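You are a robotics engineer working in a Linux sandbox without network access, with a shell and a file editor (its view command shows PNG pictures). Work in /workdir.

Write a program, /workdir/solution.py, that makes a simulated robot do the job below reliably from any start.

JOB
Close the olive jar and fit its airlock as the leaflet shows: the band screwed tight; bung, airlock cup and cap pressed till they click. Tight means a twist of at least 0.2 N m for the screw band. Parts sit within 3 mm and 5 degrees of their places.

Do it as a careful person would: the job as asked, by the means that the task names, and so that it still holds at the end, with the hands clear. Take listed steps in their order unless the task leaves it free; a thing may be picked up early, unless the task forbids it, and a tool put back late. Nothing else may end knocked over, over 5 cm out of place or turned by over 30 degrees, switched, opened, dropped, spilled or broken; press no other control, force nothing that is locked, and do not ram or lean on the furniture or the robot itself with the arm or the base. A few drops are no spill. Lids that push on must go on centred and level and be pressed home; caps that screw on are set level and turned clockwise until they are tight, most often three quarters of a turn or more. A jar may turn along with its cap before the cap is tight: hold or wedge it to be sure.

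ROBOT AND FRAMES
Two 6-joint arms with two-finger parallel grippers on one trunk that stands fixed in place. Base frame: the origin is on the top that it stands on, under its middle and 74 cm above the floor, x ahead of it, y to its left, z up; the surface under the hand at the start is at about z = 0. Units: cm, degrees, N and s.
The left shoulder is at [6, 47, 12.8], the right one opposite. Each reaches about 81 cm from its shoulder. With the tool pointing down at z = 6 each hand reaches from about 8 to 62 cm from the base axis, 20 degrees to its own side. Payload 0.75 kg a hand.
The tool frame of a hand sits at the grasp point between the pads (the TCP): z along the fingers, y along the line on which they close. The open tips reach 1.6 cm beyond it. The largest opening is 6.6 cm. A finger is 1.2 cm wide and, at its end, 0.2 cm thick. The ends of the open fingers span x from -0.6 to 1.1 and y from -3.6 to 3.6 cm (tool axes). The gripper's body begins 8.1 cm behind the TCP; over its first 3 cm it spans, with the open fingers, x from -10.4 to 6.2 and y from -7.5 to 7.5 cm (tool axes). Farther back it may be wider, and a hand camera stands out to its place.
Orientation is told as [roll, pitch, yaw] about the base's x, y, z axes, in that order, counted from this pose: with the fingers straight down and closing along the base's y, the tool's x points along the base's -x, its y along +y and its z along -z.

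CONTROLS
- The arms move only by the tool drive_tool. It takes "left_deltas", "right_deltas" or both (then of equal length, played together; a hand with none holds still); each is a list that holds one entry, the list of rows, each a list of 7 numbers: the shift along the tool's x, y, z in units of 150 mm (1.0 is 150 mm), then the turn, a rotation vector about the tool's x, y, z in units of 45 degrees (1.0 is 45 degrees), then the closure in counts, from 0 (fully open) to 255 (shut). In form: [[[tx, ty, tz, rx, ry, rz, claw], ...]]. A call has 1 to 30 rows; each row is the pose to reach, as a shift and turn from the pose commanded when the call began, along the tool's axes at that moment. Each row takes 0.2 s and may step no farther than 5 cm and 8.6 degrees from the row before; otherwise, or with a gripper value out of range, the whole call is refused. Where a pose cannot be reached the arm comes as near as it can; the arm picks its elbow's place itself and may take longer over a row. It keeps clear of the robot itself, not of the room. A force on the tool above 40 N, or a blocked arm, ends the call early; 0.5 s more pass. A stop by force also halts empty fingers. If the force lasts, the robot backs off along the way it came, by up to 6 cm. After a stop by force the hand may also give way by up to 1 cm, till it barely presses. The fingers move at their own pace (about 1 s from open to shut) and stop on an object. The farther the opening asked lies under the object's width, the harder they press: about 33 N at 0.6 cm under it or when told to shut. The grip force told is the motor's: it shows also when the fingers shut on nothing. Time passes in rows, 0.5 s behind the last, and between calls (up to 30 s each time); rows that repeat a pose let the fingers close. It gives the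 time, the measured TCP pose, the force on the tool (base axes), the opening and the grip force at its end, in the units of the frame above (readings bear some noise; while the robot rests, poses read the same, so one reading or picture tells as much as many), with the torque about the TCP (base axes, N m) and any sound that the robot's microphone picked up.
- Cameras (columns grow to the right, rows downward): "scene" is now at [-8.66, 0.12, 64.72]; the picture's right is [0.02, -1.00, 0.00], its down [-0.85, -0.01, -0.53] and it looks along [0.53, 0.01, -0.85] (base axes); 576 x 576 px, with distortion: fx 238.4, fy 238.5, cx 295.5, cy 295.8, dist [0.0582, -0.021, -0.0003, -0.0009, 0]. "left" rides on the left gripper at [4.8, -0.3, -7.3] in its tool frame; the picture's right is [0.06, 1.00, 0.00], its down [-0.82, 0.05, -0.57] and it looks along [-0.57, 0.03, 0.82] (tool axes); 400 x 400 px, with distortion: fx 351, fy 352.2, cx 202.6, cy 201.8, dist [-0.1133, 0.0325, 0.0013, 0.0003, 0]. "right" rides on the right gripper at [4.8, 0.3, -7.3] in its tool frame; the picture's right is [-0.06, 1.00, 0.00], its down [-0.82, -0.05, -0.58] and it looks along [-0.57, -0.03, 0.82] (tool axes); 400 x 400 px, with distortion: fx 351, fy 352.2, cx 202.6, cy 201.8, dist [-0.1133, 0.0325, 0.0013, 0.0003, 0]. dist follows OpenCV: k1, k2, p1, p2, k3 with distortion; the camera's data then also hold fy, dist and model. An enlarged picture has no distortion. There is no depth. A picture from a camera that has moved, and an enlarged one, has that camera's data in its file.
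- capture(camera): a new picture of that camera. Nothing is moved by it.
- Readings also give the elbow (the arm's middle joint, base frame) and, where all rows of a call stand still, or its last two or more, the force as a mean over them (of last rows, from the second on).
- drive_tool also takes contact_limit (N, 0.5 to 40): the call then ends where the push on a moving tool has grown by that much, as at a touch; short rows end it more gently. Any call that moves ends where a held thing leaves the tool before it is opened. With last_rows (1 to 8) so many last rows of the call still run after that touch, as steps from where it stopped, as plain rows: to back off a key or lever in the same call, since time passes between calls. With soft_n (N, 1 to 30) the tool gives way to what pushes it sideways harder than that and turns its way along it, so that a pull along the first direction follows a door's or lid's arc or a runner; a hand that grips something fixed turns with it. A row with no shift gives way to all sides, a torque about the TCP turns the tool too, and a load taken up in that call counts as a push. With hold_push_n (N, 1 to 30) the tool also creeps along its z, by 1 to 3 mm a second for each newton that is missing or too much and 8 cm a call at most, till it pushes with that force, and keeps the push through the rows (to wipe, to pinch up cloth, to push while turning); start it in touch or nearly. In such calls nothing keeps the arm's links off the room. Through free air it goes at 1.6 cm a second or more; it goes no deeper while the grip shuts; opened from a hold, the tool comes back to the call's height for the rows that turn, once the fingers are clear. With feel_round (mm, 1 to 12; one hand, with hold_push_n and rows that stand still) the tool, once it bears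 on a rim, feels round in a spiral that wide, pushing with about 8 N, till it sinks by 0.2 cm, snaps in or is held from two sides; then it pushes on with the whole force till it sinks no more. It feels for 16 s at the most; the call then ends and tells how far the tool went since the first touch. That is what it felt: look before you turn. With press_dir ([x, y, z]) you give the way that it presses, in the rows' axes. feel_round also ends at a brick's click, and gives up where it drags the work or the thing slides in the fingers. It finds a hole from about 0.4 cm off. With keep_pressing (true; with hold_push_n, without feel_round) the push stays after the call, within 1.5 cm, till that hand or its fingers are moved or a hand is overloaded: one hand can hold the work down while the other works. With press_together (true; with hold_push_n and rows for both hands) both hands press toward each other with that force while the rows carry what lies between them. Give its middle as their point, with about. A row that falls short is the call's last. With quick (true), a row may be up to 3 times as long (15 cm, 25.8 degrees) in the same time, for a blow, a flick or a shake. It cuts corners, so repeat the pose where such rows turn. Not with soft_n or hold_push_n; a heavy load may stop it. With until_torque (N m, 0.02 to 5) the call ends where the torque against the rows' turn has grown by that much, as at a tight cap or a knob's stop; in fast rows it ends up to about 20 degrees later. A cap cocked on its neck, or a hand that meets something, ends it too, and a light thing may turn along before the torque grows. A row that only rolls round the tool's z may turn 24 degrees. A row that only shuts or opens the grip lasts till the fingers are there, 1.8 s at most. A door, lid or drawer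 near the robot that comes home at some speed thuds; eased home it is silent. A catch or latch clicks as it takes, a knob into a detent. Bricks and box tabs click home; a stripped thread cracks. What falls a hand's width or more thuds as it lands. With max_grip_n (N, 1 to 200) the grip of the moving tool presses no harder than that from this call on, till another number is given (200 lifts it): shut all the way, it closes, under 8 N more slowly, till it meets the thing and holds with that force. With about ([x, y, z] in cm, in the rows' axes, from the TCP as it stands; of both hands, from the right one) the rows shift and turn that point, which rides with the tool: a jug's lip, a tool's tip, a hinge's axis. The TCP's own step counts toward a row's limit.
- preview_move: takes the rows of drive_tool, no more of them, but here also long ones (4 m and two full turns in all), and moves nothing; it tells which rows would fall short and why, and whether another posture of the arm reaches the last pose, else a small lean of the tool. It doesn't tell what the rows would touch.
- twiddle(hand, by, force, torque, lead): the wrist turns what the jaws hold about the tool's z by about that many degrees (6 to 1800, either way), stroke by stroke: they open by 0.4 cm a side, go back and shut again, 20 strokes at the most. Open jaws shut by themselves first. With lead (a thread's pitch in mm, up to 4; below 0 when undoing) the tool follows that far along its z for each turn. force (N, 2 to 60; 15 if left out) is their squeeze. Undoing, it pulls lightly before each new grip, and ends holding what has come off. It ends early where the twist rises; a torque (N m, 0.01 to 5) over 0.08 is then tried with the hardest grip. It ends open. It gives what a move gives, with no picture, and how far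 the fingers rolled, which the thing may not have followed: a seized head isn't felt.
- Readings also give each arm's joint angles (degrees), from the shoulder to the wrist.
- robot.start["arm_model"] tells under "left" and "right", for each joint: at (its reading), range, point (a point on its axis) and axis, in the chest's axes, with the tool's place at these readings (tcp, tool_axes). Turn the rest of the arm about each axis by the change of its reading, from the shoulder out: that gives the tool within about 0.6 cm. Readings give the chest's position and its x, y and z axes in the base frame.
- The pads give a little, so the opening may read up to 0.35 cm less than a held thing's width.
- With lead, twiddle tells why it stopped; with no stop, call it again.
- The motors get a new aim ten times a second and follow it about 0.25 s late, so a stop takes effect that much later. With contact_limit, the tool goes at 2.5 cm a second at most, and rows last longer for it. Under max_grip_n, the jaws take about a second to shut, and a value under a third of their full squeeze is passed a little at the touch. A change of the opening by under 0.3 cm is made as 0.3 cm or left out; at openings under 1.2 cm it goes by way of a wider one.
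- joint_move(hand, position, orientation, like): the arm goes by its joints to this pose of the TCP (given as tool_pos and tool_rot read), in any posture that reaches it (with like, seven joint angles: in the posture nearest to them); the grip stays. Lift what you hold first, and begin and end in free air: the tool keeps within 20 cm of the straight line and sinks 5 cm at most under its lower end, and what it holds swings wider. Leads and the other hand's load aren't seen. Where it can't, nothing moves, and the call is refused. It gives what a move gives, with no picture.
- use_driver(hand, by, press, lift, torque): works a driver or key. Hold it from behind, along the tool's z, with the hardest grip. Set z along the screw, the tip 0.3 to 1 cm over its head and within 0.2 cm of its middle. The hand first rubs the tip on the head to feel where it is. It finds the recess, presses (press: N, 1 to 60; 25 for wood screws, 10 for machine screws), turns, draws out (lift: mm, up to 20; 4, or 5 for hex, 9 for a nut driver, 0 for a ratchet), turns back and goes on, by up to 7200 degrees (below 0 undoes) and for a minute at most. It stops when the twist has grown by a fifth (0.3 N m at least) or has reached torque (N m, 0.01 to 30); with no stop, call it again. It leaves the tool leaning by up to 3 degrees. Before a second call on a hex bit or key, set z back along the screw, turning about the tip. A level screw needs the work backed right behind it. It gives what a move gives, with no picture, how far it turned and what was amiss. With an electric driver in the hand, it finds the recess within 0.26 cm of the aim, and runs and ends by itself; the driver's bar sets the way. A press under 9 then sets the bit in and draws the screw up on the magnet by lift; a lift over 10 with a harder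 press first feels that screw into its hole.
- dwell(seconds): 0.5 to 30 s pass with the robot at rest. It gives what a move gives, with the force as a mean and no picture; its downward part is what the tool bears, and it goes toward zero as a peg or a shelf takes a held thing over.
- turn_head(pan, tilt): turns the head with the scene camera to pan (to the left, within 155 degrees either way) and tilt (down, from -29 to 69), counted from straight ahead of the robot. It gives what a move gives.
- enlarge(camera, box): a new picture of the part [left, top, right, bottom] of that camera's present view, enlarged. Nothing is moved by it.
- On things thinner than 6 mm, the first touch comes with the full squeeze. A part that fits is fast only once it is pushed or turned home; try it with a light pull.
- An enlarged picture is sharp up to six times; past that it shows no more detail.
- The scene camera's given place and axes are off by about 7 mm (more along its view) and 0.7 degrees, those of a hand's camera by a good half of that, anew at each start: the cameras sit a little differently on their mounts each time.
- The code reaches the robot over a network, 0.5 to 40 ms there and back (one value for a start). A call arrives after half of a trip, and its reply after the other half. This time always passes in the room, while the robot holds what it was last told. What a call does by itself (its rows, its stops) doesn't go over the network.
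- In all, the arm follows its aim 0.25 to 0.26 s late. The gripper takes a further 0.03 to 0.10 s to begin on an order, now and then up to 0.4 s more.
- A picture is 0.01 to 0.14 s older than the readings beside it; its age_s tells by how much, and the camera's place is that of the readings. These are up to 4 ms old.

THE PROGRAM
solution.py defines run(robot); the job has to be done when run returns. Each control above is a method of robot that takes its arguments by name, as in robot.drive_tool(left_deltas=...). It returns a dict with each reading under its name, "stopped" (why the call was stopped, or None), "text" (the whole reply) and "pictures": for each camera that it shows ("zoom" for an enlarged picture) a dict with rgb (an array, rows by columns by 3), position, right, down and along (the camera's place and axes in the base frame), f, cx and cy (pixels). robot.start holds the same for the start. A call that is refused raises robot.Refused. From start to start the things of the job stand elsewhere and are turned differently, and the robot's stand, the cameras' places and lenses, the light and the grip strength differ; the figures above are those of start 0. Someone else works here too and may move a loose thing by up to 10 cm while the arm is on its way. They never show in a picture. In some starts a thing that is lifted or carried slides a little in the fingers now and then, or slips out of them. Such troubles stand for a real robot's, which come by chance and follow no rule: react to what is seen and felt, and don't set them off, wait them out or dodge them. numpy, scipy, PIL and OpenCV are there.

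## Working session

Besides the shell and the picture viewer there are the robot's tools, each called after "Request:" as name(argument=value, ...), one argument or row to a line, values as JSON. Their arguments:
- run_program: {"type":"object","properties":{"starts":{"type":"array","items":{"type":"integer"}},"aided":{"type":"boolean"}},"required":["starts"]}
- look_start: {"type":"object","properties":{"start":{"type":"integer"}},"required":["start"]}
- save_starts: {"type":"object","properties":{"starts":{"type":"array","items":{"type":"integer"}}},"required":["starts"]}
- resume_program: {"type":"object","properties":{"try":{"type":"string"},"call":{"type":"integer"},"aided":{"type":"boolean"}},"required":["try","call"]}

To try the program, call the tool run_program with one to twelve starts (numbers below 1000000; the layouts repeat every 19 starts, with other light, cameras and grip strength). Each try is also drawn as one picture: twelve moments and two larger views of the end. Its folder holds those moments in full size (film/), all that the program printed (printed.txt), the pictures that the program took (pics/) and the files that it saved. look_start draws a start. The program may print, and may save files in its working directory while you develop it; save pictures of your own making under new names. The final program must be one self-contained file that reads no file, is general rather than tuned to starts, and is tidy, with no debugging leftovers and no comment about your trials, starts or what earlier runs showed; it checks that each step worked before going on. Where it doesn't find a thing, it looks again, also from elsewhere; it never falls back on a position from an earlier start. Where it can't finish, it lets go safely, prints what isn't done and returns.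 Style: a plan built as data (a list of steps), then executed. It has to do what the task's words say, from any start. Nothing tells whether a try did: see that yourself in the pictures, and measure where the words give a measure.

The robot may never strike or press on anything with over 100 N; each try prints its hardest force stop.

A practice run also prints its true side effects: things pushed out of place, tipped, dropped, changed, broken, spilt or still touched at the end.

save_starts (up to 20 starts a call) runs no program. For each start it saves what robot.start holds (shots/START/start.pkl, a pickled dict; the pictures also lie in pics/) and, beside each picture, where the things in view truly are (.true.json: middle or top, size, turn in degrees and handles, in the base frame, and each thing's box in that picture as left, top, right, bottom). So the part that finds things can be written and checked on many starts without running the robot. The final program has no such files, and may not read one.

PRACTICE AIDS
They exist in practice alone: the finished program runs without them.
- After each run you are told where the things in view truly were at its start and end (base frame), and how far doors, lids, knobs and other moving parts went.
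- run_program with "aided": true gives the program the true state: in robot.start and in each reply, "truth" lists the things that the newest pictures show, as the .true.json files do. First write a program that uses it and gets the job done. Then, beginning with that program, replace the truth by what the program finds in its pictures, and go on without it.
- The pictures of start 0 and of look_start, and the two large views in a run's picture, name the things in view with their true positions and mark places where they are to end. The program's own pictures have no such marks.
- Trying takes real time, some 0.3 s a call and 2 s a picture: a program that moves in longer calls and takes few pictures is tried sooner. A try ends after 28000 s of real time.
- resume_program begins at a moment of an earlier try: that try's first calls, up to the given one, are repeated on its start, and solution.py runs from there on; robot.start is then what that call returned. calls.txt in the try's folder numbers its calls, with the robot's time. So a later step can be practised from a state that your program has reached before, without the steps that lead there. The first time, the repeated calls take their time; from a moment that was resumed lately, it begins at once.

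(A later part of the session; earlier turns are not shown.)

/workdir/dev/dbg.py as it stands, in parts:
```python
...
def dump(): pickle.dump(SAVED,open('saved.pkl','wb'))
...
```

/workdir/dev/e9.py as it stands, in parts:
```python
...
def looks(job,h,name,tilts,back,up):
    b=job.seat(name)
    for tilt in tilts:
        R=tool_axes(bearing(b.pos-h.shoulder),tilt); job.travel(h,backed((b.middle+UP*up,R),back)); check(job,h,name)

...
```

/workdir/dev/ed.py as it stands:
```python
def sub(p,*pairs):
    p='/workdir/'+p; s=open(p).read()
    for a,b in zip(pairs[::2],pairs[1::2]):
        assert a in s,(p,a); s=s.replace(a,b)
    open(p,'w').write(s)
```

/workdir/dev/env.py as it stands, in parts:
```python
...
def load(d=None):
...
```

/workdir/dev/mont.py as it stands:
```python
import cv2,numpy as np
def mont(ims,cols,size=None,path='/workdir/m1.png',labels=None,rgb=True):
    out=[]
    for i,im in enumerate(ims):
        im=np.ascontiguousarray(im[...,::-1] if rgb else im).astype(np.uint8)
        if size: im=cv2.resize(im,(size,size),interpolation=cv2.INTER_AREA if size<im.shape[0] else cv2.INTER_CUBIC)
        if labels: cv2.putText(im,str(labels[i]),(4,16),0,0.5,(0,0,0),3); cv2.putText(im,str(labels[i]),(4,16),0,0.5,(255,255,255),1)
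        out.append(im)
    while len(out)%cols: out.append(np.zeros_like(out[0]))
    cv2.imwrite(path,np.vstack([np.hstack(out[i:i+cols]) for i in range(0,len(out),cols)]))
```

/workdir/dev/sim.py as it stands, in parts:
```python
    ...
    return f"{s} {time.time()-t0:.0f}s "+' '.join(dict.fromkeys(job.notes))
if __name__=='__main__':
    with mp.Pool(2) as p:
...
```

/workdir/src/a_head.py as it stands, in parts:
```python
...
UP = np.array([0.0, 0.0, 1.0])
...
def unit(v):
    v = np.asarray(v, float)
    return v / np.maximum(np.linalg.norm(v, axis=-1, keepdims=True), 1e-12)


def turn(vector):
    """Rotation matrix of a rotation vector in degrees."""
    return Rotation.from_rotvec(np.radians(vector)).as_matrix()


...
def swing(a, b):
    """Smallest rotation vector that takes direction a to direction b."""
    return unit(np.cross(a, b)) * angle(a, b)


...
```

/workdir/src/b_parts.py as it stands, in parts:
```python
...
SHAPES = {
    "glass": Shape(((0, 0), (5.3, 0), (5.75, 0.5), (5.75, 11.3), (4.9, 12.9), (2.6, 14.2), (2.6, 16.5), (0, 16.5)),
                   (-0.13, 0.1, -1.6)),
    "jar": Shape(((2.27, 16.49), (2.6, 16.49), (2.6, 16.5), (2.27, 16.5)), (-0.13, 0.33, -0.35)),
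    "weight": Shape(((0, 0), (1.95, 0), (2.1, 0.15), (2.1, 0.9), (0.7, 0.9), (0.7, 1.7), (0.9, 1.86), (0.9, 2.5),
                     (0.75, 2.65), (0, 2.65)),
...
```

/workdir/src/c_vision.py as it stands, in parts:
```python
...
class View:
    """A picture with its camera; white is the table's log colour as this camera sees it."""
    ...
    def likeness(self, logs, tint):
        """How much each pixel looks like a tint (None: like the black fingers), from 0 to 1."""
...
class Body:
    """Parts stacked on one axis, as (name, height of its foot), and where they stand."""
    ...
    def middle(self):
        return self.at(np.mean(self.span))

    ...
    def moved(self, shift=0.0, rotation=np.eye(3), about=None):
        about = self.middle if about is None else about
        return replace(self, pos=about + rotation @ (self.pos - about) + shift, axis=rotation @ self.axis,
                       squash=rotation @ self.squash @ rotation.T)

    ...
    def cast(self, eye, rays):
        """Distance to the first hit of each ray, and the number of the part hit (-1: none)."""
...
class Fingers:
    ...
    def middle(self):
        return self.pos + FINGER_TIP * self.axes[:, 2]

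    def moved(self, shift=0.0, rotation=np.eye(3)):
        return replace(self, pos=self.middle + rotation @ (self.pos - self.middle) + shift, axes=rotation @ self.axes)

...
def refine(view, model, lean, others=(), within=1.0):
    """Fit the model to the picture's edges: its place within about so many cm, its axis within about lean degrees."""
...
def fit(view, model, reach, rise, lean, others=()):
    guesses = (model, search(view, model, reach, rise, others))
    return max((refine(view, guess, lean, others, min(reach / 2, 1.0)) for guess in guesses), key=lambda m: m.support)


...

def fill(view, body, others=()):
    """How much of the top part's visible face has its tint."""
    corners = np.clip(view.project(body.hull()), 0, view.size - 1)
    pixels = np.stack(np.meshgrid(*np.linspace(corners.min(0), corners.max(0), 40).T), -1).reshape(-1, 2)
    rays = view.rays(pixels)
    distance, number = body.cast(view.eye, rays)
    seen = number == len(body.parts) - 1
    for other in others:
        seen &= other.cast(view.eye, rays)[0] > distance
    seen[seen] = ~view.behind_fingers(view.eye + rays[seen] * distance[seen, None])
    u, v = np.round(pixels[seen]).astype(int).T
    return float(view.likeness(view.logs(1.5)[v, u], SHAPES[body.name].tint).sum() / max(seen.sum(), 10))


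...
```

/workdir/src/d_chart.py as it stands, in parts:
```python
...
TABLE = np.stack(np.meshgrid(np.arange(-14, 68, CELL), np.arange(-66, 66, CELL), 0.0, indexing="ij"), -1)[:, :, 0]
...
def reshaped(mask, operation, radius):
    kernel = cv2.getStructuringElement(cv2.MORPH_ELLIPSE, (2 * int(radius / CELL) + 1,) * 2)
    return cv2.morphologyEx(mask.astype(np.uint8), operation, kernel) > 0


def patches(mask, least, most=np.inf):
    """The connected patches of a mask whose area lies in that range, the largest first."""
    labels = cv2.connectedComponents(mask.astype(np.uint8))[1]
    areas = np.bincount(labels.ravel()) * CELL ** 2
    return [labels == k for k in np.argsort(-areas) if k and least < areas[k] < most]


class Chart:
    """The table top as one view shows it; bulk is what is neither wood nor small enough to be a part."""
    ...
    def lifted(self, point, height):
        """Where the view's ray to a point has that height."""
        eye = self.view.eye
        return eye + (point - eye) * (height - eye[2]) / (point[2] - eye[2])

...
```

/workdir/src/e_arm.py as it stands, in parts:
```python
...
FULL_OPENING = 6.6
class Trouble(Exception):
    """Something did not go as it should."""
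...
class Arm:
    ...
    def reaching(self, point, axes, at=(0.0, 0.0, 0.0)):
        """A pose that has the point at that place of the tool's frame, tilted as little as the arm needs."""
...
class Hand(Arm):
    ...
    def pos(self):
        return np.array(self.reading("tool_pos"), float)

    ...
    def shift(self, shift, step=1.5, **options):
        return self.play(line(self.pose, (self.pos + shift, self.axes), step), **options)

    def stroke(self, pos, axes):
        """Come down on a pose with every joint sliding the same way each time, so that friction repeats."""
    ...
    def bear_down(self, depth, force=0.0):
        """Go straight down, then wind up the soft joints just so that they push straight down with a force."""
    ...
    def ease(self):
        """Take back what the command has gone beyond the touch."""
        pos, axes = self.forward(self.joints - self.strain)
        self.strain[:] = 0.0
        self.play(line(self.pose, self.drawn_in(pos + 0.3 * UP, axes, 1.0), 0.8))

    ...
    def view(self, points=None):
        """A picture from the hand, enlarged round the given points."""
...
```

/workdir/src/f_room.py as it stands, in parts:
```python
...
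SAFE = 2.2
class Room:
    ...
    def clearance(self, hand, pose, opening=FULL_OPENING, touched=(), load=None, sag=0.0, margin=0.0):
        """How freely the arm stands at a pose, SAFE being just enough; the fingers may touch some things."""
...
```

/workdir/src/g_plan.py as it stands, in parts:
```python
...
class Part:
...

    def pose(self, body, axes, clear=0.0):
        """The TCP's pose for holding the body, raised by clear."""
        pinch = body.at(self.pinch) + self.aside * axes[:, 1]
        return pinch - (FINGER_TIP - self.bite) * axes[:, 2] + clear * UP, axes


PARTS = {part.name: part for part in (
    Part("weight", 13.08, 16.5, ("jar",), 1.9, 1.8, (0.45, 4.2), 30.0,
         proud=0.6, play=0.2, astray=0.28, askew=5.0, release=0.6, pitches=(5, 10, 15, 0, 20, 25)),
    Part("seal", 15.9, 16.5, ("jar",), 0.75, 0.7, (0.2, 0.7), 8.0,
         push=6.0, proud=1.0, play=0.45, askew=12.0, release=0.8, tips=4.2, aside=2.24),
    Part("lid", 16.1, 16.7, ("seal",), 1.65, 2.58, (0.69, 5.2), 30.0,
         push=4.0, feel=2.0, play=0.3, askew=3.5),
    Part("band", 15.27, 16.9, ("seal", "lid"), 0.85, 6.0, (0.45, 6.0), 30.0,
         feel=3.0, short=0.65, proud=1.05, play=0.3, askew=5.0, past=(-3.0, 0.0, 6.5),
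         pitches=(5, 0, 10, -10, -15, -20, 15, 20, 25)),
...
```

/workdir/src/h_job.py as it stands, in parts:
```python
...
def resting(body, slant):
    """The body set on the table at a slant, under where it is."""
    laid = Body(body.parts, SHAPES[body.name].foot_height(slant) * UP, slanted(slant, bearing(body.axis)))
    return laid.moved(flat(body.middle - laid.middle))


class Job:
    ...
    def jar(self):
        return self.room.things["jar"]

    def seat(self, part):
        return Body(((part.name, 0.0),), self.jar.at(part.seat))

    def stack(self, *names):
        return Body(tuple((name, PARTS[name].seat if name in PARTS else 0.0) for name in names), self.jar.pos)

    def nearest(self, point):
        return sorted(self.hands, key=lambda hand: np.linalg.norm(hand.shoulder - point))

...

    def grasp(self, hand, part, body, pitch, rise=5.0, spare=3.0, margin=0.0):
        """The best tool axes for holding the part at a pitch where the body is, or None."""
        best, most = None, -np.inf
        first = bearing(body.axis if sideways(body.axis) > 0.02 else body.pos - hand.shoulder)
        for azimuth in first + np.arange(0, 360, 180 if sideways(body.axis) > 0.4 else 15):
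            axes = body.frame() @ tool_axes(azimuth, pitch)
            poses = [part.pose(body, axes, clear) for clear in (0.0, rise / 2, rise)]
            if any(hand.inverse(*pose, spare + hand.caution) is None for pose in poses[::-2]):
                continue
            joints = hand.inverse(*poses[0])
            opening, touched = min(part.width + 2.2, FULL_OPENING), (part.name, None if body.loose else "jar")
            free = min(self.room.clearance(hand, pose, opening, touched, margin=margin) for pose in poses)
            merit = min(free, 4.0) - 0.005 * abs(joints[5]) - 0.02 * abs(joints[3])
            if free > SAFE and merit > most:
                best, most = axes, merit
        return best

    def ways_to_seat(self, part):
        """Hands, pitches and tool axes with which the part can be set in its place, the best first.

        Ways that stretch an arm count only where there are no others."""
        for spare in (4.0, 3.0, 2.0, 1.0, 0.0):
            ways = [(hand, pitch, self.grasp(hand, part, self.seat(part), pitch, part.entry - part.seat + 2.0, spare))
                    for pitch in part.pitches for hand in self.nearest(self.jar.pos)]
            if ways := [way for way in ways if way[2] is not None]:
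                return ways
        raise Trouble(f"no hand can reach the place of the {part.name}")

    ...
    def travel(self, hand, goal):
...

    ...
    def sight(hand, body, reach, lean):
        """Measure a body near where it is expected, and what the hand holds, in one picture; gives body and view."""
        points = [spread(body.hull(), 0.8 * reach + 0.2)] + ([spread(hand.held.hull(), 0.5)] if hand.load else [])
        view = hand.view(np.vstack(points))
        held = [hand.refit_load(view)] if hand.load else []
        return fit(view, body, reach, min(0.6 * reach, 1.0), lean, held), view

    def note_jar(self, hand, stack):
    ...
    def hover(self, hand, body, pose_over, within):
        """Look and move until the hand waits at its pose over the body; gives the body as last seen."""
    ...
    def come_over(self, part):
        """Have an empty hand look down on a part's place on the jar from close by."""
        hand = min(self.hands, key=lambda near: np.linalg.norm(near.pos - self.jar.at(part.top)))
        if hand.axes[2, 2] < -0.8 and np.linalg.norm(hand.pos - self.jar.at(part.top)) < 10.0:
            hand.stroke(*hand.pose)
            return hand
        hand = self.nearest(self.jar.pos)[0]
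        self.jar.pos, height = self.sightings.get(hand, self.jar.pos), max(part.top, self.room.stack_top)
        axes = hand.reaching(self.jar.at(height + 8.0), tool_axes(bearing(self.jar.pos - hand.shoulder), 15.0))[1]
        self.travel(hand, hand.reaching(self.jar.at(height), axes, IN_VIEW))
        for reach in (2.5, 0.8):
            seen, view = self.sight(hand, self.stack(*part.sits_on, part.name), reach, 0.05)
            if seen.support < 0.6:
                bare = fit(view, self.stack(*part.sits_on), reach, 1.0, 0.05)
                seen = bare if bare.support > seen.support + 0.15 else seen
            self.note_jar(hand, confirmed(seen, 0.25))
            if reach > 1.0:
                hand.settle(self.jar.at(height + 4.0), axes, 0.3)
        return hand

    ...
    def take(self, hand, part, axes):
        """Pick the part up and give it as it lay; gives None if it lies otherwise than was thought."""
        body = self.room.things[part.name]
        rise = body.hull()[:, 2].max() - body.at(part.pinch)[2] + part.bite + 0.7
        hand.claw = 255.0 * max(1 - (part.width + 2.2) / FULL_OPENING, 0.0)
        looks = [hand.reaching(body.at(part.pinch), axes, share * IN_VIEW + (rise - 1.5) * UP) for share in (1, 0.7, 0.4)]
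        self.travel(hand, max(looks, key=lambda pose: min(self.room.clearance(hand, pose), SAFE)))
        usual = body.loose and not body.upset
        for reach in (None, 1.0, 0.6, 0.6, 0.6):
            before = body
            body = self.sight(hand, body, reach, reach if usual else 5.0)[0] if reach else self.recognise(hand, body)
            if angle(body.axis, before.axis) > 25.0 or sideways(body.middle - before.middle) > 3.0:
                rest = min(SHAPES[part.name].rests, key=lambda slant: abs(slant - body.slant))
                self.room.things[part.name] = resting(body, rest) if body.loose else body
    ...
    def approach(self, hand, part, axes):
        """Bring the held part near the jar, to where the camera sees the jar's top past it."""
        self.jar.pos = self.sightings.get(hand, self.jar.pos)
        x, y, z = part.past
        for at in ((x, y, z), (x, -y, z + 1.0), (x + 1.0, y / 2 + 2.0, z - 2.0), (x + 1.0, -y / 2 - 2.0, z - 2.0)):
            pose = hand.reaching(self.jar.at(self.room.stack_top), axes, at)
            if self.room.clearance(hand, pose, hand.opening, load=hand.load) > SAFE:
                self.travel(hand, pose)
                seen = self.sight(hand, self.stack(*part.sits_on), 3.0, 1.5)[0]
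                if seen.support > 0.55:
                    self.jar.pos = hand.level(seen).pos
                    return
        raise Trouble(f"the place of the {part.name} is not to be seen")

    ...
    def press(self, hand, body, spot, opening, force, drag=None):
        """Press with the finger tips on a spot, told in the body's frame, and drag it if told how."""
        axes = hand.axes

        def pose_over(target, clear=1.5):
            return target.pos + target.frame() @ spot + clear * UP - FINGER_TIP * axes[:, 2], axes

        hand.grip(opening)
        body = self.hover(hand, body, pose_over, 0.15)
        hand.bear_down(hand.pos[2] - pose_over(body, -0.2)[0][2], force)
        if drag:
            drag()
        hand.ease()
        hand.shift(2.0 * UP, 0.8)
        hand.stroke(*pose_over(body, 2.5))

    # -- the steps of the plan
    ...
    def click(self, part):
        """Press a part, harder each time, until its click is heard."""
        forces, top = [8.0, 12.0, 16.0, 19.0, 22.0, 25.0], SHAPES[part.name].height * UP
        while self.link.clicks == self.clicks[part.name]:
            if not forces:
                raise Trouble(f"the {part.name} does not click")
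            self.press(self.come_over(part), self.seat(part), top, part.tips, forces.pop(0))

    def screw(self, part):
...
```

```bash
cd /workdir/dev && cat > p2.py <<'EOF'
from ed import sub
sub('src/c_vision.py', '''def fill(view, body''', '''def off_thread(view, rim, lean, others):
    """The jar's rim, given a fit that may have caught on the thread under it, which looks much the same."""
    ray, level = unit(rim.middle - view.eye), rim.moved(0.0, turn(swing(rim.axis, UP)))
    guesses = [level.moved(higher * unit(UP - ray[2] * ray) + farther * ray)
               for higher in (0.2, 0.45) for farther in (-0.4, 0.3)]
    return max([rim] + [refine(view, guess, lean, others, 0.5) for guess in guesses],
               key=lambda body: body.support + fill(view, body, others) + 0.05 * (body is rim))


def fill(view, body''')
sub('src/h_job.py', '''        return fit(view, body, reach, min(0.6 * reach, 1.0), lean, held), view
''', '''        seen = fit(view, body, reach, min(0.6 * reach, 1.0), lean, held)
        return off_thread(view, seen, lean, held) if body.name == "jar" and reach >= 1.0 else seen, view
''',
'''    def grasp(self, hand, part, body, pitch, rise=5.0, spare=3.0, margin=0.0):
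        """The best tool axes for holding the part at a pitch where the body is, or None."""''',
'''    def grasp(self, hand, part, body, pitch, rise=5.0, spare=3.0, margin=0.0, suit=lambda axes: True):
        """The best tool axes that suit for holding the part at a pitch where the body is, or None."""''',
'''            opening, touched = min(part.width + 2.2, FULL_OPENING), (part.name, None if body.loose else "jar")
            free = min(self.room.clearance(hand, pose, opening, touched, margin=margin) for pose in poses)
''', '''            touched = (part.name, None if body.loose else "jar")
            free = min(self.room.clearance(hand, pose, part.gape(body), touched, margin=margin) for pose in poses)
''',
'''            if free > SAFE and merit > most:
                best, most = axes, merit
        return best
''', '''            if free > SAFE and merit > most and suit(axes):
                best, most = axes, merit
        return best

    def lookouts(self, hand, part, axes, margin=0.0):
        """Free poses near the jar from which the camera sees the jar's top past the held part."""
        x, y, z = part.past
        for at in ((x, y, z), (x, -y, z + 1.0), (x + 1.0, y / 2 + 2.0, z - 2.0), (x + 1.0, -y / 2 - 2.0, z - 2.0)):
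            pose = hand.reaching(self.jar.at(self.room.stack_top), axes, at)
            if self.room.clearance(hand, pose, part.width, load=hand.load, margin=margin) > SAFE:
                yield pose
''',
'''        for spare in (4.0, 3.0, 2.0, 1.0, 0.0):
            ways = [(hand, pitch, self.grasp(hand, part, self.seat(part), pitch, part.entry - part.seat + 2.0, spare))
                    for pitch in part.pitches for hand in self.nearest(self.jar.pos)]
''', '''        def way(hand, pitch, spare):
            return hand, pitch, self.grasp(hand, part, self.seat(part), pitch, part.entry - part.seat + 2.0, spare,
                                           suit=lambda axes: any(self.lookouts(hand, part, axes, 0.5)))

        for spare in (4.0, 3.0, 2.0, 1.0, 0.0):
            ways = [way(hand, pitch, spare) for pitch in part.pitches for hand in self.nearest(self.jar.pos)]
''',
'''            if ways := [way for way in ways if way[2] is not None]:''', '''            if ways := [found for found in ways if found[2] is not None]:''',
'''        hand.claw = 255.0 * max(1 - (part.width + 2.2) / FULL_OPENING, 0.0)
''', '''        hand.claw = 255.0 * (1 - part.gape(body) / FULL_OPENING)
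''',
'''        """Bring the held part near the jar, to where the camera sees the jar's top past it."""
        self.jar.pos = self.sightings.get(hand, self.jar.pos)
        x, y, z = part.past
        for at in ((x, y, z), (x, -y, z + 1.0), (x + 1.0, y / 2 + 2.0, z - 2.0), (x + 1.0, -y / 2 - 2.0, z - 2.0)):
            pose = hand.reaching(self.jar.at(self.room.stack_top), axes, at)
            if self.room.clearance(hand, pose, hand.opening, load=hand.load) > SAFE:
                self.travel(hand, pose)
                seen = self.sight(hand, self.stack(*part.sits_on), 3.0, 1.5)[0]
                if seen.support > 0.55:
                    self.jar.pos = hand.level(seen).pos
                    return
        raise''', '''        """Bring the held part near the jar and find the jar's top; a doubtful sighting calls for another."""
        self.jar.pos = self.sightings.get(hand, self.jar.pos)
        for pose in self.lookouts(hand, part, axes):
            self.travel(hand, pose)
            seen = self.sight(hand, self.stack(*part.sits_on), 3.0, 1.5)[0]
            if seen.support > 0.55:
                expected, self.jar.pos = self.jar.pos, hand.level(seen).pos
                if seen.support > 0.75 or np.linalg.norm(self.jar.pos - expected) < 2.0:
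                    return
        raise''',
'''    def stack(self, *names):
        return Body(tuple((name, PARTS[name].seat if name in PARTS else 0.0) for name in names), self.jar.pos)
''', '''    def stack(self, *names, proud=0.0):
        """The named things as they stand on the jar, the last of them so much above its seat."""
        feet = [(PARTS[name].seat if name in PARTS else 0.0) + proud * (name == names[-1]) for name in names]
        return Body(tuple(zip(names, feet)), self.jar.pos)
''',
'''            if seen.support < 0.6:
                bare = fit(view, self.stack(*part.sits_on), reach, 1.0, 0.05)
                seen = bare if bare.support > seen.support + 0.15 else seen
''', '''            if seen.support < 0.6:
                stacks = (self.stack(*part.sits_on, part.name, proud=0.9), self.stack(*part.sits_on))
                raised, bare = (fit(view, stack, reach, 1.0, 0.05) for stack in stacks)
                seen = max(seen, raised, bare, key=lambda stack: stack.support - 0.15 * (stack is bare))
''',
'''        """Press with the finger tips on a spot, told in the body's frame, and drag it if told how."""''',
'''        """Press with the finger tips on a spot, told in the body's frame, and drag it if told how.

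        Gives whether the tips stayed on the spot."""''',
'''        body = self.hover(hand, body, pose_over, 0.15)
        hand.bear_down(hand.pos[2] - pose_over(body, -0.2)[0][2], force)
        if drag:
            drag()
        hand.ease()
        hand.shift(2.0 * UP, 0.8)
        hand.stroke(*pose_over(body, 2.5))
''', '''        body = self.hover(hand, body, pose_over, 0.12)
        hand.bear_down(hand.pos[2] - pose_over(body, -0.2)[0][2], force)
        stayed = hand.pos[2] > pose_over(body, -0.6)[0][2]
        if drag:
            drag()
        hand.ease()
        hand.shift(2.0 * UP, 0.8)
        hand.stroke(*pose_over(body, 2.5))
        return stayed
''',
'''        """Press a part, harder each time, until its click is heard."""
        forces, top = [8.0, 12.0, 16.0, 19.0, 22.0, 25.0], SHAPES[part.name].height * UP
        while self.link.clicks == self.clicks[part.name]:
            if not forces:
                raise Trouble(f"the {part.name} does not click")
            self.press(self.come_over(part), self.seat(part), top, part.tips, forces.pop(0))
''', '''        """Press a part until its click is heard, harder after each press that did not slide off."""
        force, top = 8.0, SHAPES[part.name].height * UP
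        while self.link.clicks == self.clicks[part.name]:
            if force > 26.0:
                raise Trouble(f"the {part.name} does not click")
            force += 3.5 if self.press(self.come_over(part), self.seat(part), top, part.tips, force) else 1.0
''')
sub('src/g_plan.py', '''    def pose(self, body''', '''    def gape(self, body):
        """How far the fingers open to take the body: only a little where it lies down in something."""
        sunk = not body.loose and body.at(self.pinch)[2] < self.entry
        return min(self.width + (self.release if sunk else 2.2), FULL_OPENING)

    def pose(self, body''',
'push=4.0, feel=2.0, play=0.3', 'push=4.0, feel=2.0, proud=0.15, play=0.3',
'short=0.65, proud=1.05', 'short=0.65, proud=0.92')
EOF
PYTHONPATH=. python3 p2.py && cat > t32.py <<'EOF'
from env import *
import pickle
D=[]
for d in sorted(glob.glob('/workdir/runs/038_*')):
    for i,s in enumerate(load(d)):
        if s['tag']=='look': D.append((f"{d.split('/')[-1]}:{i}",s['name'],s['truth']['tilt'],np.array(s['truth']['centre'],float),s['view']))
for d in sorted(glob.glob('/workdir/runs/039_*'))+sorted(glob.glob('/workdir/runs/035_*'))[:4]:
    for i,s in enumerate(load(d)):
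        if 'args' in s and s['tag'] in PARTS and s['args'][0]==3.0 and s['body'].loose and not s['others'] and s['body'].support>.5 and s['body'].middle[2]<5:
            b=s['body']; D.append((f"{d.split('/')[-1]}:{i}",s['tag'],min(SHAPES[b.name].rests,key=lambda r:abs(r-b.slant)),b.middle,s['view']))
S=load('/workdir/runs/037_start9')
for i in (54,57,177): D.append((f'037_start9:{i}','bung',180,S[i]['body'].middle,S[i]['view']))
pickle.dump([(*x[:4],dict(vars(x[4]))) for x in D],open('/tmp/looks.pkl','wb'))
import collections; print(collections.Counter((x[1],x[2]) for x in D))
EOF
python3 t32.py
```

```text
Counter({('lid', 0): 29, ('weight', 0): 28, ('cup', 90): 28, ('float', 0): 26, ('bung', 0): 24, ('band', 0): 20, ('seal', 0): 20, ('cap', 0): 20, ('weight', 124): 13, ('bung', 90): 12, ('float', 90): 10, ('seal', 180): 4, ('bung', 180): 4, ('band', 180): 3})
```

```bash
cd /workdir/dev && cat > t33.py <<'EOF'
from env import *
import pickle, multiprocessing as mp
D=pickle.load(open('/tmp/looks.pkl','rb'))
def cands(k):
    tag,name,tilt,c,vv=D[k]; v=View.__new__(View); v.__dict__.update(vv)
    ch=Chart(v); like=(v.likeness(ch.logs,SHAPES[name].tint)>.5)&ch.seen
    P=patches(reshaped(like,cv2.MORPH_CLOSE,.5),3.,200.)
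    if not P: return k,[]
    patch=min(P,key=lambda p:np.linalg.norm(TABLE[p].mean(0)-ch.lifted(c,0)))
    point,near=TABLE[patch].mean(0),reshaped(patch,cv2.MORPH_DILATE,3.)&ch.seen
    def overlap(body):
        covered=body.cast(v.eye,unit(TABLE[near]-v.eye))[1]>=0
        return (covered&patch[near]).sum()/(covered|patch[near]).sum()
    out=[]
    for slant in SHAPES[name].rests:
        lying=bool(slant%180)
        G=[ch.resting(name,slant,a,point) for a in range(0,360,30 if lying else 360)]
        for g in sorted(G,key=overlap)[-4:]:
            if overlap(g)>.3:
                b=fit(v,g,1.2,1.,10. if lying else 3.); out.append((slant,dict(vars(b)),overlap(b)))
    return k,out
if __name__=='__main__':
    import os; os.environ['OMP_NUM_THREADS']='1'
    ks=[k for k,x in enumerate(D) if x[2] not in(0,) and x[1]!='cup' or k%2==0 and x[1]!='cup' or k%4==0]
    t=time.time()
    with mp.Pool(2) as p: R=dict(p.map(cands,ks))
    pickle.dump(R,open('/tmp/cands.pkl','wb')); print(len(R),time.time()-t)
EOF
OMP_NUM_THREADS=1 OPENBLAS_NUM_THREADS=1 timeout 570 python3 t33.py
```

```text
138 214.35256004333496
```

```bash
cd /workdir && ls && ls src dev && wc -l src/*.py && ls /tmp/*.pkl
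```

```text
__pycache__
dev
m1.png
m2.png
pics
runs
shots
solution.py
src
src_023
start0
dev:
dbg.py
dbgroute.py
e1.py
e10.py
e2.py
e3.py
e4.py
e5.py
e6.py
e7.py
e8.py
e9.py
ed.py
env.py
feas.py
fin.sh
full.py
lib0.py
mk.sh
mont.py
p1.py
p2.py
prof.py
sh.py
sim.py
sq.py
t1.py
t10.py
t11.py
t12.py
t13.py
t14.py
t15.py
t16.py
t17.py
t18.py
t19.py
t2.py
t20.py
t21.py
t22.py
t23.py
t24.py
t25.py
t26.py
t27.py
t28.py
t29.py
t3.py
t30.py
t31.py
t32.py
t33.py
t4.py
t5.py
t6.py
t7.py
t8.py
t9.py
x_bung.py
x_flip.py
x_float.py
x_jm.py
x_looks.py
x_three.py
x_tumble.py

src:
a_head.py
b_parts.py
c_vision.py
d_chart.py
e_arm.py
f_room.py
g_plan.py
h_job.py
   73 src/a_head.py
   48 src/b_parts.py
  422 src/c_vision.py
  124 src/d_chart.py
  362 src/e_arm.py
   97 src/f_room.py
   81 src/g_plan.py
  580 src/h_job.py
 1787 total
/tmp/cands.pkl
/tmp/jars.pkl
/tmp/looks.pkl
```

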